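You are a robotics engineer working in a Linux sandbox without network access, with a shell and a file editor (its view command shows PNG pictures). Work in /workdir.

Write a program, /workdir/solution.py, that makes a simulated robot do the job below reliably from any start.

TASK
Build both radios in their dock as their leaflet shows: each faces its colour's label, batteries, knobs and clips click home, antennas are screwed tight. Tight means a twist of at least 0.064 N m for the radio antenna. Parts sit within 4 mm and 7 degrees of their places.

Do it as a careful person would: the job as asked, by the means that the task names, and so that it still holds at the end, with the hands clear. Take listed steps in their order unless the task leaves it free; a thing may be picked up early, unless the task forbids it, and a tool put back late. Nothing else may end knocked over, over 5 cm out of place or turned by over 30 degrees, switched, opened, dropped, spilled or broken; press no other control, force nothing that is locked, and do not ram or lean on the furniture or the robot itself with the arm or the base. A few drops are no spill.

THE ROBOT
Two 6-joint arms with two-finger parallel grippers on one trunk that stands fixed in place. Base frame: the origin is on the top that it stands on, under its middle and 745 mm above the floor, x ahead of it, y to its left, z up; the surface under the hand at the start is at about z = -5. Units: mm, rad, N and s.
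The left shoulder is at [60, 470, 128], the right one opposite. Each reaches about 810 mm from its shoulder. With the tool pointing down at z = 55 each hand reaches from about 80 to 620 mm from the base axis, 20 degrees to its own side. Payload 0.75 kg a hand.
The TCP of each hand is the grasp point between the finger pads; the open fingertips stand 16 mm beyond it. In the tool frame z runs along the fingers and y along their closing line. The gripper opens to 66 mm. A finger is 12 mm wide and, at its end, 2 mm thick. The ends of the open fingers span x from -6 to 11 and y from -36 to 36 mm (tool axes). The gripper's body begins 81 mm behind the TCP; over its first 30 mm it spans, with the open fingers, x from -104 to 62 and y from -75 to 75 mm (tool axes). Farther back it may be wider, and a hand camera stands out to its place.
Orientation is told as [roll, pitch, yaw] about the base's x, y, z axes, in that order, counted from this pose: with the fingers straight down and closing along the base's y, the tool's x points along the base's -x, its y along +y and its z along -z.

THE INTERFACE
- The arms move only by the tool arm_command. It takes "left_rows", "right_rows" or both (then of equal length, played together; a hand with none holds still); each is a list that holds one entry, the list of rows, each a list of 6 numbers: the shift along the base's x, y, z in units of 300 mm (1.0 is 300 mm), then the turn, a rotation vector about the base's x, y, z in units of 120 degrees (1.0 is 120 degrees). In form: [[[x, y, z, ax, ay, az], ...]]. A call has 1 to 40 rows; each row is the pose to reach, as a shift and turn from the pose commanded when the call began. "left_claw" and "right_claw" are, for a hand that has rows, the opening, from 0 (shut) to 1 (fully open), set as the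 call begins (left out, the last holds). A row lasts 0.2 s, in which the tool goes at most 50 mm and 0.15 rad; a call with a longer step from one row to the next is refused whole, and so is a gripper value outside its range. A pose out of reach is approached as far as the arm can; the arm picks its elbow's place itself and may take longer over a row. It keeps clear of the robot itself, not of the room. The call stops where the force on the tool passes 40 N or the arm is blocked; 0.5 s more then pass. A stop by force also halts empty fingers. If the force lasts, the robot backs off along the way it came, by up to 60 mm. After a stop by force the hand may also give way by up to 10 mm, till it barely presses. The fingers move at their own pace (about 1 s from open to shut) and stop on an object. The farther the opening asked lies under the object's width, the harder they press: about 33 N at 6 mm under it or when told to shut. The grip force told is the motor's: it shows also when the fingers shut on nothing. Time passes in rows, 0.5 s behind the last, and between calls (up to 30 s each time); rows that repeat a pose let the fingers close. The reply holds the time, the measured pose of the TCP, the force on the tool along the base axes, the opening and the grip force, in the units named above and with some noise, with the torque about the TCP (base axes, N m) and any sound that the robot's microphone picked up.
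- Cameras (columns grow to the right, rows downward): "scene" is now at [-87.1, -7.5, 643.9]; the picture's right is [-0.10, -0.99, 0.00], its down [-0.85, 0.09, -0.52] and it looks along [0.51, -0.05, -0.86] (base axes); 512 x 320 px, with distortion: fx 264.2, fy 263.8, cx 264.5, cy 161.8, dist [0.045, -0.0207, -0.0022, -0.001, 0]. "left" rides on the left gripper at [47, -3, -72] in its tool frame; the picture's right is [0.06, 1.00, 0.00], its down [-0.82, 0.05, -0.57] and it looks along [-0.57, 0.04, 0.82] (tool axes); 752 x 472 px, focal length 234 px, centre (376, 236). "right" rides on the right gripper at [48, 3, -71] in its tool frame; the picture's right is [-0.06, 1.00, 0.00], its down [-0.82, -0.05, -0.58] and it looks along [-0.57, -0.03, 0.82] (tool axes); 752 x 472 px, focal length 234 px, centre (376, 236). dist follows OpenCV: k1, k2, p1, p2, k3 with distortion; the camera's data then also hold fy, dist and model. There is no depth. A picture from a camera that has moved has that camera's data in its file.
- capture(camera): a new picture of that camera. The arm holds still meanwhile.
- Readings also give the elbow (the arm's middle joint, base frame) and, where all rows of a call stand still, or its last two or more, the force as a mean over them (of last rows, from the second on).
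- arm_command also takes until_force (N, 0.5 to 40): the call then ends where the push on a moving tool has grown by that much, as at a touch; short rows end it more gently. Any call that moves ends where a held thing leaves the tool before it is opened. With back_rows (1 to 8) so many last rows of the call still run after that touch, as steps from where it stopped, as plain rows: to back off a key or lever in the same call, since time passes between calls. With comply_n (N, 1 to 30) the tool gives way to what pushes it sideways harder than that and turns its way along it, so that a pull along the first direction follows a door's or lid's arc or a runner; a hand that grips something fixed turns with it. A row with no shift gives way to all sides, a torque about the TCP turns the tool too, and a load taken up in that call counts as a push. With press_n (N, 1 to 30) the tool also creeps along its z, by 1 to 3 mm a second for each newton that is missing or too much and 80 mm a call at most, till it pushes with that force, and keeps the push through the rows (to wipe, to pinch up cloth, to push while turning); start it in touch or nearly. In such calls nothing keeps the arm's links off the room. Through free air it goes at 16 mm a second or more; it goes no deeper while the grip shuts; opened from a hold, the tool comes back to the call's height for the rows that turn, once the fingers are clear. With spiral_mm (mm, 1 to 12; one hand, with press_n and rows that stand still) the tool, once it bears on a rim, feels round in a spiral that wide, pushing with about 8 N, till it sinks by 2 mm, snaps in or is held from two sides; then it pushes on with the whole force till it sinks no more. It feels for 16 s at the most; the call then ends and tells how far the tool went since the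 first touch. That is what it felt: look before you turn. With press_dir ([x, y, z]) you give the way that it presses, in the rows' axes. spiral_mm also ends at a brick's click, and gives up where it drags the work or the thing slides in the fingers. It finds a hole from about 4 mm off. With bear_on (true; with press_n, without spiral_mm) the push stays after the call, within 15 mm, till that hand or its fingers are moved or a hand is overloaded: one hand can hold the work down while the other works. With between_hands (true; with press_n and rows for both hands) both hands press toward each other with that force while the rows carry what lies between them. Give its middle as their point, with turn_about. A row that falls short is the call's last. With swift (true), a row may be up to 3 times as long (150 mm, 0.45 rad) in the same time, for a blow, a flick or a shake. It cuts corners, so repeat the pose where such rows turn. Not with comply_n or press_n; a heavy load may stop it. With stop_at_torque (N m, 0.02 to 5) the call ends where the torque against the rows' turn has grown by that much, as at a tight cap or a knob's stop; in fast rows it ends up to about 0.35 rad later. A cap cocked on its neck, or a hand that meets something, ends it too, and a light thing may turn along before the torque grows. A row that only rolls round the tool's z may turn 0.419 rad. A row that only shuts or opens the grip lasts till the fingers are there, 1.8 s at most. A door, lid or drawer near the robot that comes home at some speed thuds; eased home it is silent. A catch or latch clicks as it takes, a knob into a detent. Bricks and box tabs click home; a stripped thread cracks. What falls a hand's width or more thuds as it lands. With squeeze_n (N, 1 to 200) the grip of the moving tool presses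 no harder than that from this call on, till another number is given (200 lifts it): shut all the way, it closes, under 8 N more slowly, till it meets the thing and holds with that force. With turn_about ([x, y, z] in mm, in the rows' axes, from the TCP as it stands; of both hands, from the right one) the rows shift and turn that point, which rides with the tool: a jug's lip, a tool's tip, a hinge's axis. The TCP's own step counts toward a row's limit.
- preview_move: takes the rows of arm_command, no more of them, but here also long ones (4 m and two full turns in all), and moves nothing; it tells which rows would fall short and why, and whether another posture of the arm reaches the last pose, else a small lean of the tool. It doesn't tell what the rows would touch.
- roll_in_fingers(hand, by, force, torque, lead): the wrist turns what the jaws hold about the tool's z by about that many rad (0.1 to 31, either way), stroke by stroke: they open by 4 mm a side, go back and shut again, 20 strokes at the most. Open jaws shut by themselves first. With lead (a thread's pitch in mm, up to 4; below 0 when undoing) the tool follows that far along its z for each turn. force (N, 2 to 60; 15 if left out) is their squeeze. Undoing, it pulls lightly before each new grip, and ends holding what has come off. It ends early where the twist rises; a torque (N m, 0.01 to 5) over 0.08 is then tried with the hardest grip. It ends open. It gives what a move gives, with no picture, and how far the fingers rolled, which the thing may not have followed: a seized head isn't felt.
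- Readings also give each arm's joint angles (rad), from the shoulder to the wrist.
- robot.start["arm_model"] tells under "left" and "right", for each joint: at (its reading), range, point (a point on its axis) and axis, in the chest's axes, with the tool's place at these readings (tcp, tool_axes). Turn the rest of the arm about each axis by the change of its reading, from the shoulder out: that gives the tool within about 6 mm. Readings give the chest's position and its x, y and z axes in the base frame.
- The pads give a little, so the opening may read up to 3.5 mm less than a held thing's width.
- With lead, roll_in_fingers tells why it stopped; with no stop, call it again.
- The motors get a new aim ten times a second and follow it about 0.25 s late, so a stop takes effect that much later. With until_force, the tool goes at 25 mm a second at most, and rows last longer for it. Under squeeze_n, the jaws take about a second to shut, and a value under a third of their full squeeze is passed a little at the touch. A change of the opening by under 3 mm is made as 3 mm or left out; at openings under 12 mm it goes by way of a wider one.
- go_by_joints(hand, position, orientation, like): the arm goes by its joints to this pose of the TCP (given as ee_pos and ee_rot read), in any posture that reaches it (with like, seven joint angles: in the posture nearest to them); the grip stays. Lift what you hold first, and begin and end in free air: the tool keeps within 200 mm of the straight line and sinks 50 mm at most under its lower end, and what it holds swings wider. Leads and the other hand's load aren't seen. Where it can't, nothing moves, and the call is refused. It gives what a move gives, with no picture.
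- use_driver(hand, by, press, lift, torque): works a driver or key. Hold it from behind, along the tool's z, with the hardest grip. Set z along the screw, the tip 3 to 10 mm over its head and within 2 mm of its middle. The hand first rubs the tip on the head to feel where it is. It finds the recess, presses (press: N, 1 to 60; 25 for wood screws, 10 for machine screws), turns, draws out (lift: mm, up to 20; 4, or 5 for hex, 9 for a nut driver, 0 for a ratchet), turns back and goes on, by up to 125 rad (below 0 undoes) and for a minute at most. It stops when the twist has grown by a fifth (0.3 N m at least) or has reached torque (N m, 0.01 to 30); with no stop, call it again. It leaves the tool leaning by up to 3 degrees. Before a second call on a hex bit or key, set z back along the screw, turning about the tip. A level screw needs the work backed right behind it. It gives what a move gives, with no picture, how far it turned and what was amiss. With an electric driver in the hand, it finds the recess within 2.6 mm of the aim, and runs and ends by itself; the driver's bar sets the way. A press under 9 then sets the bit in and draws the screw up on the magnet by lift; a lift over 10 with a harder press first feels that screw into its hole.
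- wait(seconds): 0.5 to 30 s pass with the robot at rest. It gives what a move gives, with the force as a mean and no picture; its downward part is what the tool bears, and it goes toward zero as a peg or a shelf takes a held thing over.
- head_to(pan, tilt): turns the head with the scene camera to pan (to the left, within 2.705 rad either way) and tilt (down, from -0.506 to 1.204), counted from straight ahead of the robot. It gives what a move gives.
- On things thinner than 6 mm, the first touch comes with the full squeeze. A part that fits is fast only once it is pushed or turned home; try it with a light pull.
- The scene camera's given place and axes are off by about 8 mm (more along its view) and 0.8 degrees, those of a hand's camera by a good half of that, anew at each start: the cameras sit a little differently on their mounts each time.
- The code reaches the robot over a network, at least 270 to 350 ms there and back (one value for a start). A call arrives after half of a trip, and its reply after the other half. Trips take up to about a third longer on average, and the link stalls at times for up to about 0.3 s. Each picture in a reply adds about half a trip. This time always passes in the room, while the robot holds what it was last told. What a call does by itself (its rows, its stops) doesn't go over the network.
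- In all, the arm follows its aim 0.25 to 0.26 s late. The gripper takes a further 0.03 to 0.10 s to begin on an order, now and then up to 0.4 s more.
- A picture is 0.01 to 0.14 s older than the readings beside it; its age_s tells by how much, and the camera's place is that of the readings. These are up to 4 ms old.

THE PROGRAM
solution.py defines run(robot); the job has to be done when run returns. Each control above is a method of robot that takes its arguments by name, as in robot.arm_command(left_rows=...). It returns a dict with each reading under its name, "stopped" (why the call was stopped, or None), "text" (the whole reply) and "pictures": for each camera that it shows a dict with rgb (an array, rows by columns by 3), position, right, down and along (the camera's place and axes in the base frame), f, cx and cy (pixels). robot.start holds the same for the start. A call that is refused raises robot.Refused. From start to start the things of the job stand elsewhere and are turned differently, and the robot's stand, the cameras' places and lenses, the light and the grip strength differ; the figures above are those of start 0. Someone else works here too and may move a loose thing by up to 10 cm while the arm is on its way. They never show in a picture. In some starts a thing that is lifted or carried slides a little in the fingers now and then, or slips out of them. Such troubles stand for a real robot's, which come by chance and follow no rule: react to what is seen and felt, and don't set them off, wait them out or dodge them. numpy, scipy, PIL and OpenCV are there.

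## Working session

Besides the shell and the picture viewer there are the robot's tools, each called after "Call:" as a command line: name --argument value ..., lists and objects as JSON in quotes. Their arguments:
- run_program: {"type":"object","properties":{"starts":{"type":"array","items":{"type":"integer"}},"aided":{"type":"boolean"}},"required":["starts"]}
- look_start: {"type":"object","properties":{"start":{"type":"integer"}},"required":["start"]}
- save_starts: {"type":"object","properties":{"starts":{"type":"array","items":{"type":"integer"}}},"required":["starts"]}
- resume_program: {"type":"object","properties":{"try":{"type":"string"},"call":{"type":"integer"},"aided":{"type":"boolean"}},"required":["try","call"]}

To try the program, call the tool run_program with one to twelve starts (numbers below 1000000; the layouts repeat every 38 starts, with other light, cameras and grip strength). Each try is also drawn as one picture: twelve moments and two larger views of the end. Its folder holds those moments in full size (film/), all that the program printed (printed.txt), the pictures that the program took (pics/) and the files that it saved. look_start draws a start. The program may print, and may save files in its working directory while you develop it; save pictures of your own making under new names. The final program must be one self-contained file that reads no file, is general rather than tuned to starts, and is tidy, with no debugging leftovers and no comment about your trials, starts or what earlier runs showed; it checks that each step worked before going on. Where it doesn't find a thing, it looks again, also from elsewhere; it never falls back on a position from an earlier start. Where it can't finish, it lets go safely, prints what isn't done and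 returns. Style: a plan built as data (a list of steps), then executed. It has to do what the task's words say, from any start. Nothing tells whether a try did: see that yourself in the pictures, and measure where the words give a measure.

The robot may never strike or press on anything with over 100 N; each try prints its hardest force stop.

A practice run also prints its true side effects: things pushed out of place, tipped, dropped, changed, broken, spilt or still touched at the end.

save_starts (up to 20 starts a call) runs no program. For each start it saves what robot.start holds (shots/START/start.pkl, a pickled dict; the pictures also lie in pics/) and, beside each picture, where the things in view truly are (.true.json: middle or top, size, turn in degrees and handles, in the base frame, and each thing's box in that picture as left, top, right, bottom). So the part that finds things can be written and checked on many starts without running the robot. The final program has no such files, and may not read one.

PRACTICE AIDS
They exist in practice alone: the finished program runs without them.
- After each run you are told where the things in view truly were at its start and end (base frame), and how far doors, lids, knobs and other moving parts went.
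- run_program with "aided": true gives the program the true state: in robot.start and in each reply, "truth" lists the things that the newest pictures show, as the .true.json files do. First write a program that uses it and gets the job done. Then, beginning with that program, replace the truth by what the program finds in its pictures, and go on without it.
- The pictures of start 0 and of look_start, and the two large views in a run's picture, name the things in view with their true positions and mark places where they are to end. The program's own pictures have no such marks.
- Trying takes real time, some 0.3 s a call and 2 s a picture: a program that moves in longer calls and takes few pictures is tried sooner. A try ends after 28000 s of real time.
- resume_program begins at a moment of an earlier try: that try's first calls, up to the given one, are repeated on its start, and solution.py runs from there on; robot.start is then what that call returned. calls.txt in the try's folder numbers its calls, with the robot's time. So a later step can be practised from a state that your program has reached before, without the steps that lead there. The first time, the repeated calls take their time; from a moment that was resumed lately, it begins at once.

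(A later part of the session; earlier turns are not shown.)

```bash
cd /workdir && cat src/g_bench.py src/h_planning.py src/j_job.py
```

```text
# ---------------------------------------------------------------- what the robot knows

TABLE_AREA = (-560, -320, 0), (560, 290, 1)
SLIP = 12  # how far a load may slide out of the fingers on its way
SLOTS = np.array([(s * x, 70, 8.0) for s in SIDES for x in (261, 279)])
HOLDERS = {ANTENNAS: [pose((s * 345, 70, 0)) for s in SIDES]}


def inside(spot, area):
    return all(area[0][k] < spot[k] < area[1][k] for k in (0, 1))


def around(spot, reach):
    return (spot[0] - reach, spot[1] - reach, 0), (spot[0] + reach, spot[1] + reach, 1)


class Bench:
    """The arms, the things on the table and the pictures taken of them."""

    def __init__(self, robot, needed=()):
        self.robot, self.arms = robot, [Arm(robot, side) for side in SIDES]
        self.leaflets = [Thing(LEAFLET, pose((side * 270, 250, TABLE_Z))) for side in SIDES]
        self.scenery, self.parts, self.views = FIXTURES + self.leaflets, [], []
        self.radios, self.needed, self.lost_at = {}, list(needed), None
        self.overview, self.barred = None, []  # the head's view; tool poses that could not be reached
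        self.losses = 0  # how often a part was lost since one was last found where it was expected

    def other(self, arm):
        return self.arms[arm.side < 0]

    def things(self, *apart):
        return [thing for thing in self.scenery + self.parts if thing not in apart]

    def obstacles(self, arm, *apart):
        return self.things(arm.load, *apart) + arm_as_things(self.other(arm))

    def seat(self, step):
        return self.radios.get(step.side, DOCK).pose @ pose(step.seat)

    def admit(self, part):
        self.parts.append(part.flip(X) if part.kind in KNOBS and hole_on_top(part) > 0 else part)

    def forget(self, part):
        self.parts.remove(part)
        self.lost_at, self.views, self.losses = part.middle if self.losses % 3 < 2 else None, [], self.losses + 1

    def confirm(self, part, view):
        """Brings a part's pose up to date by a new view; a part that is not there any more is forgotten."""
        part.views = [view] + part.views[:4]
        self.refit(part, part.views, pose(part.middle), doubt((2, 2, .3), (.7, .7, 4)))
        (contrast, amount), share = clearness(part, [view], self.things()), self.share(part, [view])
        debug_view(self, view, part, share)  # DEBUG
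        trace("  confirm", float(contrast / (amount + .01)), float(amount), float(hole_on_top(part)) if part.kind in KNOBS else "")  # DEBUG
        if part.kind in KNOBS and hole_on_top(part) > .05:
            part.flip(X).doubtful = share < .4
            raise Setback("the %s lies the other way round" % part.kind.name)
        least_share, least_contrast = max(.6 - .2 * self.losses, .3), .27 if part.kind is GREY_KNOBS else .35
        if amount > 8 and (share < least_share or contrast < least_contrast * amount):
            self.forget(part)
            raise Setback("the %s is not where it was" % part.kind.name)
        self.losses = 0

    def is_free(self, part, frame):
        points = carry(frame, part.shape.points)
        return all(other.distance(points).min() > 2 for other in self.parts if other is not part)

    def travel(self, arm, goal, gap=None):
        balls = hand_balls(max(arm.gap, gap or 0), arm.load and arm.load.shape, arm.grasp)
        if arm.load:
            balls.append(balls[-1] + (0, 0, SLIP, 0))
        way = find_way(arm, goal, balls, self.obstacles(arm))
        if way is None:
            raise Setback("no free way for the %s arm" % arm.name)
        arm.follow(arm.paced(way), gap, dwell=2)

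    def withdraw(self, arm):
        if np.abs(arm.joints - arm.rest).max() > .1:
            self.travel(arm, arm.rest)

    @contextmanager
    def trying(self, tool):
        """Bars a tool pose from later plans if what is done with it ends in a setback."""
        self.barred.append(tool)
        yield
        self.barred.pop()

    def reach(self, arm, tool, gap=None):
        self.withdraw(self.other(arm))
        with self.trying(tool):
            self.travel(arm, np.clip(arm.model.joints(arm.eased(tool)), LOWEST - .05, HIGHEST + .05), gap)

    def find_bearings(self):
        for arm in self.arms:
            arm.follow(arm.paced([arm.rest]), OPEN)
        for pan, tilt in ((0, 1), (.35, .9), (-.35, .9), (0, .7), (0, 1.2)):
            picture = self.robot.capture(camera="scene")["pictures"]["scene"]
            self.overview = View(picture, camera_pose(picture))
            base = find_dock(self.overview)
            if base is not None:
                break
            self.robot.head_to(pan=pan, tilt=tilt)
        else:
            raise Setback("the dock was not found")
        self.scenery.append(Thing(TRUNK, base))
        for arm in self.arms:
            arm.model = Calibration(base @ arm.shoulder, arm.mount)
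            arm.base = Thing(ARM_BASE, arm.model.shoulder())
            self.scenery.append(arm.base)

    def look(self, arm):
        view = arm.capture()
        if arm.load:
            arm.load.pose = arm.tool @ inv(arm.grasp)
        view.share = locate_camera(view, arm.model.camera_doubt(arm.joints), self.parts)
        if view.share > .5:
            arm.model.add(arm.joints, view.pose, fixture_pull(view, self.parts, 2))
            arm.base.pose = arm.model.shoulder()
        self.views.append(view)
        return view

    def refit(self, part, views, pivot, spread, reach=12):
        """Lays a part on the views' edges, so many pixels off at most; its spread is about the pivot pose.

        Returns the share of its outline that fits.
        """
        before, things = part.pose, self.things()
        attached, axes = inv(pivot) @ before, np.kron(np.eye(2), pivot[:3, :3])
        spread, outlines = axes @ spread @ axes.T, [view.outline(part, things) for view in views]
        ballots = [view.ballot(outline, pivot[:3, 3], reach) for view, outline in zip(views, outlines) if len(outline[0])]

        def merit(frames, slack):
            steps = change(pivot, frames)
            return sum(count(steps, slack) for count in ballots) - .5 * (steps @ np.linalg.inv(spread) * steps).sum(1)

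        def pull(frame, reach):
            part.pose = frame @ attached
            return sum(view.pull(view.outline(part, things), frame[:3, 3], reach) for view in views)

        start = hunt(pivot, 2 * spread, merit, (4, 3, 3, 2, 2))
        part.pose = settle(start, pull, (4, 3, 2, 2), spread, pivot) @ attached
        if part.kind.round:
            part.pose = pose(part.pose[:3, 3], rot(swing(before[:3, 2], part.pose[:3, 2])) @ before[:3, :3])
        return self.share(part, views)

    def share(self, part, views):
        return share_of(sum(view.support(view.outline(part, self.things())) for view in views))

    def identify(self, kind, middles, views):
        """The part that these rough poses of its middle lead to, and how clearly the views show it (0 to 1)."""
        things = self.things()
        guesses = sorted((sharpened(kind, middle, views[:5], things) for middle in middles), key=lambda guess: -guess[0])
        parts = [part for merit, part in guesses[:3] if merit > .1]
        if not parts:
            return 0, None
        if not kind.round:
            parts += [Part(kind, parts[0].pose, views).flip(axis) for axis in (X, Y, Z)]
        for part in parts:
            self.refit(part, views, pose(part.middle), doubt(2, 1.5 if kind in KNOBS else 5), 8)
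        part = max(parts, key=lambda part: clearness(part, views, things) @ (1, -.4))
        contrast, amount = clearness(part, views, things)
        score = contrast / (amount + part.shape.radius / 2)
        return (score + self.share(part, views)) / 2 - off_grey(part, views) if kind is GREY_KNOBS else score, part

    def missing(self):
        wanted = Counter(self.needed)
        wanted.subtract(part.kind for part in self.loose())
        return [kind for kind, count in wanted.items() if count > 0]

    def loose(self):
        return [part for part in self.parts if part not in self.radios.values()]

    def has_room(self, part):
        points, others = carry(part.pose, part.shape.points), [other for other in self.parts if other is not part]
        depths = [points[:, 2] - ground_under(points)] + [thing.distance(points) for thing in self.things(part, DOCK)]
        return (points[:, 2].min() > TABLE_Z - 3.5 and all(np.mean(depth < -2) < .2 for depth in depths)
                and all(part.distance(other.middle) > 0 < other.distance(part.middle) for other in others))

    def find_by_ink(self, ink, area):
        """Guesses, each a score and a part, at the missing parts of this ink."""
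        clues = [(view, evidence(view, ink, self.things())) for view in self.views]
        for patch in inked_patches(clues, area):
            def worth(clue):
                told = sample(clue[1], clue[0].project(patch + 15 * Z), True, 0) != 0
                return told.mean() / length(clue[0].eye - patch.mean(0)) ** 2

            near, guesses = sorted(clues, key=worth, reverse=True)[:8], [(0, None)]
            for kind in self.missing():
                if kind.ink == ink and 9 * len(patch) > kind.footprint / 3 and guesses[-1][0] < .7:
                    middles = [holder @ pose(kind.shape.middle) for holder in HOLDERS.get(kind, []) * 2
                               if length(patch - holder[:3, 3]).min() < 15]
                    guesses.append(self.identify(kind, middles + rough_poses(kind, patch, near, 10), [view for view, _ in near[:6]]))
            yield max(guesses, key=lambda guess: guess[0])

    def find_grey(self, area):
        """Guesses at the grey knobs, which hardly differ from the ground."""
        turns = [rot(Z * heading * DEG) @ rot(X * 90 * DEG) for heading in range(0, 180, 20)] + [np.eye(3)]
        for spot in faint_spots(self.views, self.things(), area) + [spot for spot in SLOTS if inside(spot, area)]:
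            near = [view for view in sorted(self.views, key=lambda view: length(view.eye - spot))
                    if view.shows(spot) and in_sight(view.eye, spot, self.things())][:6]
            middles = resting(GREY_KNOB, np.array(turns), spot) @ pose(GREY_KNOB.middle)
            if BOARD_RIM.distance(spot * (1, 1, 0)) < 15:
                middles = [*middles, *[pose(spot * (1, 1, 0) + Z, rot(Z * heading * DEG) @ rot(X * tilt * DEG))
                                       for tilt in (55, 90) for heading in range(0, 360 if tilt < 90 else 180, 30)]]
            yield self.identify(GREY_KNOBS, middles, near)

    def detect(self, area, least=.45):
        """Looks for the missing parts in the views at hand; clear finds are taken first, as they may hide others."""
        for ink, clear in ((YELLOW, .58), (BLUE, .58), (RED, .58), (DARK, .7), (GREY, .55)):
            while any(kind.ink == ink for kind in self.missing()):
                known, guesses = len(self.parts), self.find_grey(area) if ink == GREY else self.find_by_ink(ink, area)
                for score, part in sorted(guesses, key=lambda guess: -guess[0]):
                    bar = least if len(self.parts) == known and ink != GREY else clear
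                    if part:  # DEBUG
                        part.score = score, self.share(part, part.views)  # DEBUG
                        debug_guess(self, part, score > bar and part.kind in self.missing() and self.has_room(part))  # DEBUG
                    if score > bar and part.kind in self.missing() and self.has_room(part):
                        self.admit(part)
                        part.doubtful = (ink == GREY or score < clear or self.share(part, part.views) < .84
                                         or (part.kind in KNOBS and hole_on_top(part) > -.2))
                if len(self.parts) == known:
                    break
            for view in self.views:
                view.blurred.clear()

    def viewpoints(self, arm, points, lowest):
        """Free postures from which the hand's camera looks down on the points, and how well each shows each point."""
        low, high = points.min(0) - 120, points.max(0) + 120
        lean = rot(DICE.normal(size=(2000, 3)) * (.25, .25, 0))
        tools = pose(DICE.uniform((*low[:2], lowest), (*high[:2], 215), (2000, 3)),
                     lean @ rot(Z * DICE.uniform(-np.pi, np.pi, (2000, 1))) @ DOWN)
        joints = arm.model.joints(tools[lean[:, 2, 2] > .87])
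        joints = np.vstack([joints[within_limits(joints)], arm.rest])
        room = arm_room(arm, joints, hand_balls(OPEN), self.obstacles(arm), 35)
        joints = joints[room >= room.max()]
        probe = View(self.robot.start["pictures"][arm.name], arm.mount)
        probe.blind = probe.cover(fingers_at(np.eye(4), OPEN), 25)
        probe.blind[:30] = probe.blind[:, :60] = probe.blind[:, -60:] = 1
        cameras = arm.model.camera(joints)
        nearness = np.minimum(1, (lowest + 90) / length(points - cameras[:, None, :3, 3]))
        return joints, probe.shows(carry(arm.mount @ inv(cameras), points)) * nearness ** 3

    def tour(self, arm, joints, worth, count):
        """Looks from those of the postures that together show the most."""
        seen, novelty, views = np.zeros(worth.shape[1]), np.ones(len(joints)), []
        self.withdraw(self.other(arm))
        for _ in range(2 * count):
            best = np.argmax(novelty * (worth / (.5 + seen) ** 2).sum(1))
            novelty = np.minimum(novelty, length(joints - joints[best]))
            with suppress(Setback):
                self.travel(arm, joints[best], OPEN)
                views.append(self.look(arm))
                seen += worth[best]
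            if len(views) == count:
                return views
        raise Setback("the %s arm finds no place to look from" % arm.name)

    def sweep(self, arm, area, count, lowest=190):
        return self.tour(arm, *self.viewpoints(arm, lattice(*area, 40).reshape(-1, 3), lowest), count)

    def inspect(self, part):
        """Looks at a doubtful part from close by and from several sides, and makes it out anew."""
        arm, spot, things = self.arms[int(part.middle[0] > 0)], part.middle, self.things(part)
        joints, worth = self.viewpoints(arm, spot[None], 85)
        best = np.argsort(-worth[:, 0])[:120]
        eyes = arm.model.camera(joints[best])[:, :3, 3]
        free = np.array([[in_sight(eye, spot, things)] for eye in eyes])
        facing = unit(eyes - spot) @ part.pose[:3, :3] * (.7, .7, 1.3)
        views = self.tour(arm, joints[best], worth[best] * free * np.maximum(np.c_[facing, -facing], 0) ** 2, 3)
        self.parts.remove(part)
        known = len(self.parts)
        self.views += [view for view in part.views if view not in self.views]
        self.detect(around(spot, part.shape.radius + 15))
        if len(self.parts) == known:
            score, again = self.identify(part.kind, [part.pose @ pose(part.shape.middle)] * 3, views)
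            if score > .6 and self.has_room(again):
                self.admit(again)
        for found in self.parts[known:]:
< truncated lines 280-327 >
...     def pull(mount, reach):
            view.pose = mount
            return view.pull(view.outlines(fingers), view.eye, reach) * np.r_[np.ones(6), -1]

        mount = settle(view.pose, pull, (14, 10, 7, 5, 3, 2, 2), arm.model.spread[12:, 12:] + doubt(.5, .2))
        arm.model.add_fingers(mount, pull(mount, 2))
        blind = view.cover(fingers, 4)
        for view in views:
            view.blind = blind

    def survey(self):
        for arm in self.arms:
            views = self.sweep(arm, around((0, 0), 61), 3) + self.sweep(arm, around((arm.side * 240, -10), 221), 7)
            self.see_fingers(arm, views)
        for leaflet in self.leaflets:
            place_leaflet(leaflet, [self.overview, *self.views])
        self.detect(TABLE_AREA)


# ---------------------------------------------------------------- choosing grasps

STAND_OFF, LIFT = 50.0, 45.0
REGRASP_COST = 12.0
SPINS = spin(Z * np.arange(0, 360, 15)[:, None] * DEG)
SPOTS = [(x, y, 0) for x in range(-350, 351, 25) for y in range(-90, 111, 20)]
HOOKS = [pose((s * 325, -30, 7), rot(Z * turn)) @ pose(Y * 2) for s in SIDES for turn in (0, np.pi)]
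SKEWS = pose(PINCH, rot(np.array(list(itertools.product((0, -12, 12, -24, 24), [0], (0, -18, 18)))) * DEG)) @ pose(-PINCH)
SEAT, PARK, RESCUE, SHOVE = range(4)  # what a move is for
Move = namedtuple("Move", "cost arm grip start end purpose")


def backed(tool, by):
    return tool @ pose(-Z * by)


def lifted(tool, by):
    return pose(Z * by) @ tool


def likenesses(kind, frame):
    """The poses in which a part fills the same room as in this one; the first has a round part's x level."""
    if not kind.round:
        return frame[None]
    axis = frame[:3, 2]
    across = unit(np.cross(Z if abs(axis[2]) < .98 else Y, axis))
    return pose(frame[:3, 3], np.stack([across, np.cross(axis, across), axis], 1)) @ SPINS


def parking_poses(bench, part, count, rests):
    """Free places where a part can be put down, tilted as in one of the rests; the same ones are tried each time."""
    dice, shape, things = np.random.default_rng(count), part.shape, bench.things(part)
    between_arms = [(x, y, z) for x in range(-60, 61, 20) for y, z in ((-88, 0), (-165, TABLE_Z), (-200, TABLE_Z))]
    turns = dice.choice(SPINS[:, :3, :3], 8 * count) @ dice.choice(rests, 8 * count)
    frames = resting(shape, turns, dice.choice(SPOTS + between_arms * 4, 8 * count))
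    points = carry(frames, shape.points)
    on_board = BOARD.distance(points * (1, 1, 0) - 5 * Z)
    level = ((on_board < -3).all(1) | (on_board > 10).all(1)) & (ground_under(points) <= 0).all(1)
    frames = frames[level & (room_for(points + Z * 12, 0, things, 11) >= 11)][:count]
    hooks = [hook for hook in HOOKS if part.kind is CLIPS and bench.is_free(part, hook)]
    return np.array([*frames, *hooks])


def access_costs(bench, arm, tools, width, opening, part):
    """For each tool pose, how awkward it is to come open along the fingers and leave shut upward; inf if impossible."""
    costs = np.full(len(tools), np.inf)
    alive = np.flatnonzero(within_limits(arm.model.joints(tools))) if len(tools) else []
    if not len(alive):
        return costs
    tools, things = tools[alive], bench.things(part)
    away = arm.eased(np.array([backed(tools, 20), backed(tools, STAND_OFF), lifted(tools, LIFT)]))
    joints = arm.model.joints(np.array([tools, *away]))
    room = np.where(within_limits(joints).all(0) & (np.abs(joints - joints[0]).max((0, 2)) < .8), 8.0, 0)
    for station, gap in ((0, opening), (0, width), (1, opening), (2, opening), (3, width)):
        free = room > 1
        if free.any():
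            room[free] = np.minimum(room[free], arm_room(arm, joints[station, free], hand_balls(gap), things, 8))
    slack = np.maximum(np.minimum(joints - LOWEST, HIGHEST - joints).min((0, 2)), 0)
    awkward = 5 / np.maximum(room - .7, .1) + .15 / (slack + .08) + (1 + tools[:, 2, 2]) * 2 + 1 / joints[0, :, 2] ** 2
    for barred in bench.barred:
        awkward += 20 * np.exp(-length(change(barred, tools) / np.repeat([90, .3], 3)) ** 2)
    costs[alive] = np.where((room > 1) & (awkward < 40), awkward, np.inf)
    return costs


def hold_costs(bench, part, frames, lean=78):
    """The cost of holding the part at each of these poses, with each arm, by each grip; the tool leans so far at most."""
    poses, widths, openings, own_costs = (np.array(column) for column in zip(*part.kind.grips))
    tools = frames[:, None] @ poses
    usable = (-tools[..., 2, 2] > np.cos(lean * DEG)) & (np.abs(tools[..., 2, 1]) < (.3 if part.kind.round else .75))
    costs = np.full((len(frames), 2, len(poses)), np.inf)
    for (k, arm), (width, opening) in itertools.product(enumerate(bench.arms), set(zip(widths, openings))):
        chosen = usable & (widths == width) & (openings == opening)
        costs[:, k][chosen] = access_costs(bench, arm, tools[chosen], width, opening, part)
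    return costs + own_costs + 4 * np.abs(tools[:, None, :, 2, 1])


def next_grasp(bench, part, step):
    """The first move of the best chain of grasps that ends with the part set straight down into its seat, if any."""
    starts, goals = likenesses(part.kind, part.pose), likenesses(part.kind, bench.seat(step))
    taking, finishing = hold_costs(bench, part, starts), 3 * hold_costs(bench, part, goals, 8)
    if not np.isfinite(taking).any():
        return []
    over_mouth = lifted(goals, step.mouth + 8)[:, None] @ [grip.pose for grip in part.kind.grips]
    for k, arm in enumerate(bench.arms):
        finishing[:, k] += 400 * np.maximum(LOWEST[2] + .08 - arm.model.joints(over_mouth)[..., 2], 0)
    rests = [rot(X * tilt * DEG) for tilt in part.kind.rests[:1] * 2 + part.kind.rests]
    if abs(part.pose[2, 0]) > .98 and not part.kind.round:
        rests.append(part.pose[:3, :3])
    for count in (0, 120, 600):
        ends, leaving = goals, finishing
        if count:
            stops = parking_poses(bench, part, count, rests)
            ends, stopping = np.concatenate([goals, stops]), hold_costs(bench, part, stops)
            for _ in range(4):
                onward = (stopping + leaving.min(0)).min((1, 2), keepdims=True)
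                leaving = np.concatenate([finishing, stopping + onward + REGRASP_COST])
            leaving[len(goals):] += (length(stops[:, :3, 3] - part.middle) / 80)[:, None, None]
        totals = taking.min(0) + leaving.min(0)
        if np.isfinite(totals).any():
            a, g = np.unravel_index(totals.argmin(), totals.shape)
            start, end, grip = taking[:, a, g].argmin(), leaving[:, a, g].argmin(), part.kind.grips[g]
            return [Move(taking[start, a, g], bench.arms[a], grip, starts[start], ends[end], SEAT if end < len(goals) else PARK)]
    return []


def rescues(bench, part):
    """Moves that take a hemmed-in part askew and put it down in the open, lying as it does."""
    frames, stops = likenesses(part.kind, part.pose), parking_poses(bench, part, 60, [part.pose[:3, :3]])
    onward = cramp(bench, part, stops) + length(stops[:, :3, 3] - part.middle) / 80
    for arm, (width, opening) in itertools.product(bench.arms, {grip[1:3] for grip in part.kind.grips}):
        poses = np.array([grip.pose for grip in part.kind.grips if grip[1:3] == (width, opening)])
        tools = (frames[:, None, None] @ poses[:, None] @ SKEWS).reshape(-1, 4, 4)
        costs = np.resize(15 * length(rotvec(SKEWS[:, :3, :3])), len(tools)) + width / 8 + 36 / (opening - width)
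        usable = (np.abs(tools[:, 2, 1]) < .45) & (tools[:, 2, 2] < -.5)
        tools, costs = tools[usable], costs[usable] + access_costs(bench, arm, tools[usable], width, opening, part)
        if np.isfinite(costs).any():
            grip = Grip(inv(part.pose) @ tools[costs.argmin()], width + 2.5, opening, 0)
            ending = onward + access_costs(bench, arm, stops @ grip.pose, width, opening, part)
            yield Move(costs.min() + ending.min() / 2, arm, grip, part.pose, stops[ending.argmin()], RESCUE)


def cramp(bench, part, frames):
    """How hard it is to take the part at each of these poses."""
    return np.minimum(np.sort(hold_costs(bench, part, frames).reshape(len(frames), -1))[:, :12], 40).mean(1)


def shoves(bench, part):
    """Moves by which the shut fingers can push a hemmed-in part; the freer it comes, the less they cost."""
    things, points = bench.things(part), carry(part.pose, part.shape.points)
    centre, bottom = points.mean(0), points[:, 2].min()
    for heading in range(0, 360, 20):
        ahead, aside, _ = rot(Z * heading * DEG).T
        behind = np.max((centre - points) @ ahead - 3 * np.maximum(np.abs((centre - points) @ aside) - 5, 0))
        tips = centre * (1, 1, 0) + DICE.uniform((behind + 4, bottom + 5), (behind + 20, bottom + 9), (700, 2)) @ [-ahead, Z]
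        turns = rot(DICE.normal(size=(700, 3)) * (.45, .45, 0)) @ rot(Z * DICE.uniform(-np.pi, np.pi, (700, 1))) @ DOWN
        tools = (pose(tips, turns) @ pose((-PAD_X, 0, -TIP_Z)))[turns[:, 2, 2] < -.5]
        starting = [access_costs(bench, arm, tools, 0, 0, None) for arm in bench.arms]
        for distance in (33, 58, 90) if np.isfinite(starting).any() else ():
            way = pose(np.linspace(0, distance, 9)[:, None] * ahead)
            room, end = room_for(carry(way, points + 6 * Z), 0, things, 4), carry(way[-1], centre)
            if room.min() < min(room[0] - 1, 2):
                break
            cost = cramp(bench, part, likenesses(part.kind, way[-2] @ part.pose)[:1])[0] + distance / 20
            cost += 8 * (ground_under(end) < bottom - 5) + length(np.abs(end[:2]) - (200, 0)) / 40
            for arm, costs in zip(bench.arms, starting):
                best = np.argsort(costs)[:30]
                totals = cost + costs[best] + sum(access_costs(bench, arm, way[k] @ tools[best], 0, 0, part) for k in (2, 5, 8)) / 2
                grip = Grip(inv(part.pose) @ tools[best[totals.argmin()]], 0, 0, 0)
                yield Move(totals.min(), arm, grip, part.pose, way[-1] @ part.pose, SHOVE)


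def next_move(bench, part, step):
    """An easy grasp if there is one; else the least awkward of a grasp, a rescue and a shove."""
    moves = next_grasp(bench, part, step)
    if not moves or moves[0].cost > 16:
        moves += [move for move in (*rescues(bench, part), *shoves(bench, part)) if move.cost < np.inf]
    if not moves:
        bench.forget(part)
        raise Setback("there is no way to take the " + part.kind.name)
    return min(moves, key=lambda move: move.cost)


# ---------------------------------------------------------------- the job

PATIENCE = 8  # setbacks in one step
# seat: in the radio's frame, or in the dock's for a body; mouth: how far above it the part begins to be guided
Step = namedtuple("Step", "kind side seat mouth back fasten")
PLAN = [Step(YELLOW_BODY, -1, (-50, 0, POCKET_Z), 22, 0, set_down),
        Step(BLUE_BODY, 1, (50, 0, POCKET_Z), 22, 0, set_down),
        *[Step(BATTERIES, side, (0, 10, 26), 59, 1, click_home) for side in SIDES],
        *[Step(GREY_KNOBS, side, (0, -9, 110), 8, 0, click_home) for side in SIDES],
        *[Step(RED_KNOBS, side, (19.3, -9, 110), 8, 0, click_home) for side in SIDES],
        *[Step(CLIPS, side, (0, 13, 49), 7, .5, click_home) for side in SIDES],
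        *[Step(ANTENNAS, side, (-19.3, -9, 110), 9, 0, screw_tight) for side in SIDES]]


def check_clicks(bench, arm, part, step):
    """Presses on the radio's parts, the newest first, while one has not clicked or has popped out again."""
    wanted = step.fasten is click_home
    bench.parts.remove(part)
    try:
        for other in PLAN[PLAN.index(step)::-1]:
            if other.side == step.side and other.fasten is click_home and arm.clicks < wanted:
                press_on_top(bench, arm, other)
    finally:
        bench.parts.append(part)
    if arm.clicks < wanted:
        raise Setback("the %s did not click home" % step.kind.name)


def check_seated(bench, arm, part, step):
    """Looks whether the part sits in its place, and counts it as built in."""
    view, host = bench.look(arm), bench.radios.get(step.side)
    if host:
        bench.refit(host, [view], host.pose, PLAY_IN_DOCK)
    part.pose = bench.seat(step)
    share = bench.refit(part, [view], part.pose, doubt(1, 1) if host else PLAY_IN_DOCK)
    debug_view(bench, view, part, share)  # DEBUG
    off = change(bench.seat(step), part.pose)
    if host:
        host.shape = host.shape.joined(part.shape, step.seat)
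        bench.parts.remove(part)
    elif share > .5 and length(off[:3]) < 4 and length(off[3:]) < 6 * DEG:
        bench.radios[step.side] = part
    else:
        raise Setback("the %s does not sit in the dock" % part.kind.name)
    bench.needed.remove(step.kind)


def advance(bench, step):
    """Moves the step's part once: into its place, or to where it can be taken better. Returns whether it is built in."""
    part = bench.get(step)
    move = next_move(bench, part, step)
    trace("==", step.kind.name, step.side, move.arm.name, float(move.cost), "last" if move.purpose == SEAT else move.end[:3, 3], move.end[:3, 2], "lean", [round(np.arccos(-.99999 * (f @ move.grip.pose)[2, 2]) / DEG) for f in (move.start, move.end)], move.grip[1:], ["", "", "SKEW", "SHOVE"][move.purpose])  # DEBUG
    try:
        if move.purpose == SHOVE:
            shove(bench, part, move)
        elif move.purpose == SEAT:
            take(bench, part, move)
            step.fasten(bench, move, step, insert(bench, part, move, step))
            check_clicks(bench, move.arm, part, step)
            check_seated(bench, move.arm, part, step)
        else:
            take(bench, part, move)
            park(bench, part, move)
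        part.doubtful = move.purpose in (SHOVE, RESCUE)
    except Setback as setback:
        trace("!", str(setback))  # DEBUG
        free_hand(bench, part, move)
        raise
    return move.purpose == SEAT


def carry_out(bench, step):
    """Does one step, with new attempts after setbacks."""
    troubles = []
    for _ in range(24):
        try:
            if advance(bench, step):
                return
        except Setback as setback:
            troubles.append(str(setback))
            trace("!!", troubles[-1])  # DEBUG
            if len(troubles) == PATIENCE:
                break
    raise Setback(troubles[-1] if troubles else "the %s could not be turned the right way" % step.kind.name)


def run(robot):
    bench, to_do = Bench(robot, [step.kind for step in PLAN]), list(PLAN)
    try:
        bench.find_bearings()
        bench.survey()
        while to_do:
            carry_out(bench, to_do[0])
            to_do.pop(0)
        print("Both radios are built.")
    except Setback as setback:
        names = ["%s (%s radio)" % (step.kind.name, "yellow" if step.side < 0 else "blue") for step in to_do]
        print("Stopped: %s. Not done: %s." % (setback, ", ".join(names)))
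    for arm in bench.arms:
        if arm.model:
            with suppress(Setback):
                bench.withdraw(arm)
```

```bash
cd /workdir && sed -n 272,330p src/g_bench.py; cat src/i_skills.py
```

```text
        known = len(self.parts)
        self.views += [view for view in part.views if view not in self.views]
        self.detect(around(spot, part.shape.radius + 15))
        if len(self.parts) == known:
            score, again = self.identify(part.kind, [part.pose @ pose(part.shape.middle)] * 3, views)
            if score > .6 and self.has_room(again):
                self.admit(again)
        for found in self.parts[known:]:
            found.doubtful = False

    def search_dock(self, step):
        """Looks for the step's part on the dock and in its seat, where only its outline tells it from what lies behind."""
        kind, shape = step.kind, step.kind.shape
        views = self.sweep(self.arms[step.side > 0], around((0, 0), 81), 6, 130)
        spots = lattice((-90, -40, 0), (91, 41, 1), 20).reshape(-1, 3)
        frames = [frame for turn, penalty in turns_of(kind, 30) if not penalty for frame in resting(shape, turn, spots)]
        frames = [frame for frame in frames if self.has_room(Part(kind, frame))]
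        frames += [self.seat(step) @ pose(Z * height) for height in np.linspace(0, step.mouth, 9)]
        score, part = self.identify(kind, np.array(frames) @ pose(shape.middle), views)
        if part:  # DEBUG
            part.score = score, self.share(part, part.views)  # DEBUG
            trace("  on dock", len(frames), float(score))  # DEBUG
            debug_guess(self, part, score > .5 and self.has_room(part))  # DEBUG
        if score > .5 and self.has_room(part):
            self.admit(part)

    def get(self, step):
        """A loose part for the step: one on the dock, else if possible one on its side. Looks for those that are lost."""
        searches = 0
        for _ in range(14):
            parts = [part for part in self.loose() if part.kind is step.kind]
            if self.lost_at is not None:
                spot, self.lost_at = self.lost_at, None
                self.sweep(self.arms[int(spot[0] > 0)], around(spot, 121), 5, 150)
                self.detect(around(spot, 230))
                if step.kind in self.missing() and DOCK.distance(spot * (1, 1, 0)) < 80:
                    self.search_dock(step)
            elif parts:
                part = max(parts, key=lambda part: (ground_under(part.middle) > 0, part.middle[0] * step.side))
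                if not part.doubtful:
                    return part
                self.inspect(part)
            elif searches < 3:
                searches += 1
                self.views = []
                for arm in self.arms:
                    self.sweep(arm, around((arm.side * 260, -10), 261), 6 + 2 * searches, 170)
                self.detect(TABLE_AREA)
        raise Setback("no %s was found" % step.kind.name)

    def see_fingers(self, arm, views):
        """Calibrates the camera's mount by the fingers, which stand out in the mean of the views."""
        view = View(self.robot.start["pictures"][arm.name], arm.model.mount())
        view.rgb, fingers = np.mean([v.rgb for v in views], 0).astype(np.uint8), fingers_at(np.eye(4), OPEN)

        def pull(mount, reach):
            view.pose = mount
            return view.pull(view.outlines(fingers), view.eye, reach) * np.r_[np.ones(6), -1]



# ---------------------------------------------------------------- handling parts

THREAD, TIGHT = 6 * np.pi, .09  # the turn of an antenna till it seats, and the twist to reach, in N m
PLAY_IN_DOCK = doubt((1, 1, .1), (.8, .6, 1.2))


def approach(bench, part, move):
    """Looks at a loose part from close by and brings the tool to it."""
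    arm, part.pose = move.arm, move.start
    bench.reach(arm, backed(part.pose @ move.grip.pose, STAND_OFF), move.grip.opening)
    bench.confirm(part, bench.look(arm))
    tool = part.pose @ move.grip.pose
    near = arm.eased(backed(tool, 20))
    with bench.trying(tool):
        arm.slide(near)
        arm.trim(near, PINCH, 1.2, 3)
        arm.slide(tool, 7)
        arm.trim(tool, PINCH, 1.2)
        if length(carry(arm.tool, PINCH) - carry(tool, PINCH)) > 5:
            raise Setback("the fingers did not get to the " + part.kind.name)


def check_hold(arm, move):
    if not -4.5 < arm.gap - move.grip.width < 2:
        raise Setback("the part is not in the fingers")


def take(bench, part, move):
    arm, grip = move.arm, move.grip
    approach(bench, part, move)
    arm.grip(0, squeeze_n=200)
    off = change(pose(PINCH), inv(arm.tool) @ part.pose @ grip.pose @ pose(PINCH)) * (1, 0, 1, .5, 1, 0)
    bench.views = []
    arm.load, arm.grasp = part, grip.pose @ pose(PINCH) @ inv(moved(pose(PINCH), off))
    trace("  gripped", arm.gap, off * [1, 1, 1, 57, 57, 57])  # DEBUG
    with bench.trying(arm.tool):
        check_hold(arm, move)
    arm.slide(lifted(arm.tool, 15), 8)
    clear = arm.eased(lifted(arm.tool, LIFT - 15))
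    if hand_room(clear[None], hand_balls(arm.gap, part.shape, arm.grasp)[-1:], bench.leaflets)[0] > 0:
        arm.slide(clear)
    check_hold(arm, move)


def see_load(bench, arm, host=None):
    """Measures how the load sits in the fingers and where its host stands. Returns what turns a true pose into a read one."""
    view, part = bench.look(arm), arm.load
    tool = view.pose @ inv(arm.model.mount())
    down, spread, fits = unit(-tool[2, :3] * (1, 0, 1)), doubt((.6, .3, .6), (1, 4, 1)), []
    spread[:3, :3] += 9 * np.outer(down, down)
    for turned, slid in itertools.product((0, -6, 6, -14, 14), (0, 3, 6, 9, 12, 16, -4)):
        part.pose = tool @ pose(PINCH + down * slid, rot(Y * turned * DEG)) @ pose(-PINCH) @ inv(arm.grasp)
        share = bench.refit(part, [view], tool @ pose(PINCH), spread, 8)
        off = change(tool @ pose(PINCH), part.pose @ arm.grasp @ pose(PINCH))
        fits.append((share - .006 * length(off[:3]) - (length(off[3:]) / (25 * DEG)) ** 2, share, part.pose))
        if share > .92 or (len(fits) > 6 and max(fit[1] for fit in fits) > .8):
            break
    _, share, part.pose = max(fits, key=lambda fit: fit[0])
    debug_view(bench, view, part, share, change(pose(PINCH), inv(tool) @ part.pose @ arm.grasp @ pose(PINCH)))  # DEBUG
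    if share < .35:
        raise Setback("the %s has turned in the fingers" % part.kind.name)
    arm.grasp = inv(part.pose) @ tool
    if host:
        share = bench.refit(host, [view], host.pose, PLAY_IN_DOCK)
        debug_view(bench, view, host, share)  # DEBUG
    return arm.tool @ inv(tool)


def hover(bench, arm, frame, height):
    bench.reach(arm, lifted(frame, height) @ pose(Y * 8 * (arm.load.kind in (BATTERIES, CLIPS))) @ arm.grasp)


def let_go(arm, gap, push=0):
    """Opens the fingers, while the hand bears down with no more than the push, and draws them off."""
    arm.follow([arm.joints] * 2, push=push)
    if arm.load:
        arm.load.pose, arm.load.views = arm.tool @ inv(arm.grasp), []
    arm.load, tool = None, arm.tool
    arm.grip(gap)
    near, far = arm.eased(backed(tool, 20)), arm.eased(backed(tool, STAND_OFF))
    arm.follow(arm.paced([*arm.line(near), *arm.line(far, near)], 12))


def park(bench, part, move):
    """Puts the part down where it can be taken in a better way."""
    arm = move.arm
    hover(bench, arm, move.end, 35)
    tool = see_load(bench, arm) @ move.end @ arm.grasp
    arm.slide(lifted(tool, 10), 8)
    arm.trim(lifted(tool, 10), PINCH, 1.2, 3)
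    for push in (2, 4, 6):
        if arm.tool[2, 3] > tool[2, 3] + 1.2:
            arm.slide(tool, 4, push=push)
    trace("  parked", change(tool, arm.tool) * [1, 1, 1, 57, 57, 57], arm.force)  # DEBUG
    let_go(arm, move.grip.opening)
    part.pose = move.end


def shove(bench, part, move):
    """Pushes the part along the ground with the shut fingers."""
    arm, way = move.arm, move.end @ inv(move.start)
    approach(bench, part, move)
    arm.slide(way @ part.pose @ move.grip.pose, 6, push=0)
    trace("  shoved", way[:3, 3], change(part.pose @ move.grip.pose, arm.tool)[:3], arm.force, arm.gap)  # DEBUG
    part.pose, part.views, bench.views = way @ part.pose, [], []
    let_go(arm, 0)


def free_hand(bench, part, move):
    """After a setback: puts a part that is still held back where it was, and draws the fingers off."""
    arm = move.arm
    if arm.load:
        with suppress(Setback):
            check_hold(arm, move)
            arm.slide(arm.eased(lifted(arm.tool, 30)), 8)
            park(bench, part, move._replace(end=move.start))
            part.doubtful = True
    if arm.load:
        part.pose = arm.tool @ inv(arm.grasp)
        bench.forget(part)
        if arm.gap > 3:
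            way = lifted(arm.tool, -np.arange(0, 400, 2)[:, None])
            room = hand_room(way, hand_balls(arm.gap, part.shape, arm.grasp), bench.things())
            arm.slide(way[np.argmax(room < 1)], push=0)
    if arm.load or hand_room(arm.tool[None], hand_balls(arm.gap), bench.things())[0] < 10:
        let_go(arm, max(move.grip.opening, arm.gap + 6))


def sinks(arm, move, tool, enough):
    """Lowers the tool from this pose by degrees; returns whether it sank far enough before it met something."""
    for depth in np.arange(7, enough + 8, 2.5):
        arm.slide(lifted(tool, -depth), 4, push=0)
        check_hold(arm, move)
        sunk = tool[2, 3] - arm.tool[2, 3]
        trace("  entered", carry(arm.tool, PINCH) - carry(tool, PINCH), arm.force)  # DEBUG
        if sunk > enough or arm.snaps or depth - sunk > 5.5:
            break
    return sunk > enough or arm.snaps > 0


def feel_post(arm, home, step):
    """The height of the tool at which its load, held a little aside, stands on top of the post."""
    beside = lifted(pose(-5 * X) @ home, step.mouth)
    arm.slide(lifted(beside, 6), 8)
    arm.trim(lifted(beside, 5), inv(arm.grasp)[:3, 3], 1.2, 3)
    arm.slide(lifted(beside, -7), 4, push=2)
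    trace("  post at", carry(arm.tool, PINCH) - carry(home, PINCH))  # DEBUG
    height = arm.tool[2, 3]
    arm.slide(lifted(beside, 6), 8)
    return height


def insert(bench, part, move, step):
    """Lowers the part through the mouth of its seat, feeling around for it. Returns the tool's pose for the part at home."""
    arm, host = move.arm, bench.radios.get(step.side)
    arm.snaps, arm.pops, turn = 0, 0, inv(bench.seat(step)) @ move.end
    hover(bench, arm, move.end, step.mouth + (25 if host else 40))
    home = see_load(bench, arm, host) @ bench.seat(step) @ turn @ arm.grasp
    rim = feel_post(arm, home, step) if part.kind is ANTENNAS else np.inf
    for attempt in range(18):
        aside = pose(rot(Z * 2.4 * attempt) @ X * .65 * max(attempt - 1, 0) ** .5 + Y * step.back)
        arm.slide(aside @ lifted(home, step.mouth + 6), 8)
        if attempt % 3 == 0:
            home = see_load(bench, arm, host) @ bench.seat(step) @ turn @ arm.grasp
        arm.trim(aside @ lifted(home, step.mouth + 5), PINCH if part.kind is CLIPS else inv(arm.grasp)[:3, 3], .9, 3)
        if sinks(arm, move, aside @ lifted(home, step.mouth), np.clip(step.mouth / 3, 3, 5.5)):
            arm.slide(pose(-Y * step.back) @ home, 7, push=3)
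            trace("  lowered", change(home, arm.tool) * [1, 1, 1, 57, 57, 57], arm.force, float(rim - arm.tool[2, 3]))  # DEBUG
            if arm.tool[2, 3] < rim - 2.7:
                return pose(-Y * step.back) @ home
    raise Setback("the %s does not go into its place" % part.kind.name)


def set_down(bench, move, step, home):
    arm = move.arm
    for force in (6, 12):
        if arm.tool[2, 3] > home[2, 3] + 2.5:
            arm.slide(home, 4, push=force)
    if arm.tool[2, 3] > home[2, 3] + 9:
        raise Setback("the %s sticks on the dock's rim" % step.kind.name)
    let_go(arm, move.grip.opening)


def clicks(arm, tool, bias, count=1):
    """Presses down at this pose, harder and harder and against any drift, till so many clicks are heard."""
    aside = bias
    for force in (12, 20, 28, 30, 32, 34):
        if arm.clicks < count:
            arm.follow([arm.model.joints(pose(aside) @ tool)] * 4, push=force)
            aside = np.clip(aside + (carry(tool, PINCH) - carry(arm.tool, PINCH)) * (1, 1, 0), -7, 7)
            trace("  pressed", force, arm.clicks, change(tool, arm.tool) * [1, 1, 1, 57, 57, 57], arm.force)  # DEBUG
    return arm.clicks >= count


def press_on_top(bench, arm, step):
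    """Presses a part that is in its seat with the shut fingertips."""
    view, host = bench.look(arm), bench.radios[step.side]
    bench.refit(host, [view], host.pose, PLAY_IN_DOCK)
    top = carry(arm.model.camera(arm.joints) @ inv(view.pose) @ bench.seat(step), step.kind.shape.high * Z + 3 * step.back * Y)
    tools = arm.eased(pose(top, DOWN) @ SPINS @ pose((-PAD_X, 0, -TIP_Z)))
    tool = tools[access_costs(bench, arm, lifted(tools, 4), 0, 0, arm.load).argmin()]
    bench.reach(arm, lifted(tool, 35), 0)
    arm.trim(lifted(tool, 18), PINCH)
    arm.slide(tool, 4, push=3)
    clicks(arm, tool, -3 * step.back * Y, arm.clicks + 1)
    let_go(arm, 0)
    arm.grip(OPEN)


def click_home(bench, move, step, home):
    """Presses the part in; only a battery, which sits tight before it clicks, is let go without a click."""
    clicks(move.arm, home, -2 * step.back * Y)
    if not move.arm.snaps and step.kind is not BATTERIES:
        raise Setback("the %s did not click home" % step.kind.name)
    let_go(move.arm, move.grip.opening, 5)


def screw_tight(bench, move, step, home):
    """Turns the antenna in, stroke by stroke; the light grip slips before the thread can come to harm."""
    arm, neck, rolled = move.arm, bench.seat(step) @ pose(Z * 49), 0
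    arm.follow([arm.joints] * 2, push=0)
    arm.load.pose, arm.load = bench.seat(step), None
    span = 2.75 if arm.joints[4] < 1.75 else 2.05
    while rolled < 2 * THREAD:
        arm.grip(28)
        arm.roll(-span - arm.joints[5], .35)
        upright = pose(neck[:3, 3], rot(swing(arm.tool[:3, 2], -neck[:3, 2])) @ arm.tool[:3, :3])
        view = bench.look(arm)
        arm.trim(arm.model.camera(arm.joints) @ inv(view.pose) @ upright, Z * 12, 1.1)
        arm.grip(0, squeeze_n=24)
        check_hold(arm, move)
        stopped = arm.roll(2 * span - .4, .25, stop_at_torque=TIGHT)
        rolled += max(arm.joints[5] + span, 2)
        trace("  stroke", rolled, "twist %.3f" % arm.twist, arm.force, arm.tool[:3, 3] - neck[:3, 3], arm.gap)  # DEBUG
        if stopped or arm.twist > TIGHT:
            twists = []
            for angle in (.3, .1, .1):
                arm.roll(angle, .06)
                twists.append(arm.twist)
            trace("  twists", np.array(twists) * 100)  # DEBUG
            if np.median(twists) > TIGHT and rolled > .85 * THREAD:
                return let_go(arm, 40, 4)
    raise Setback("the antenna does not come tight")
```

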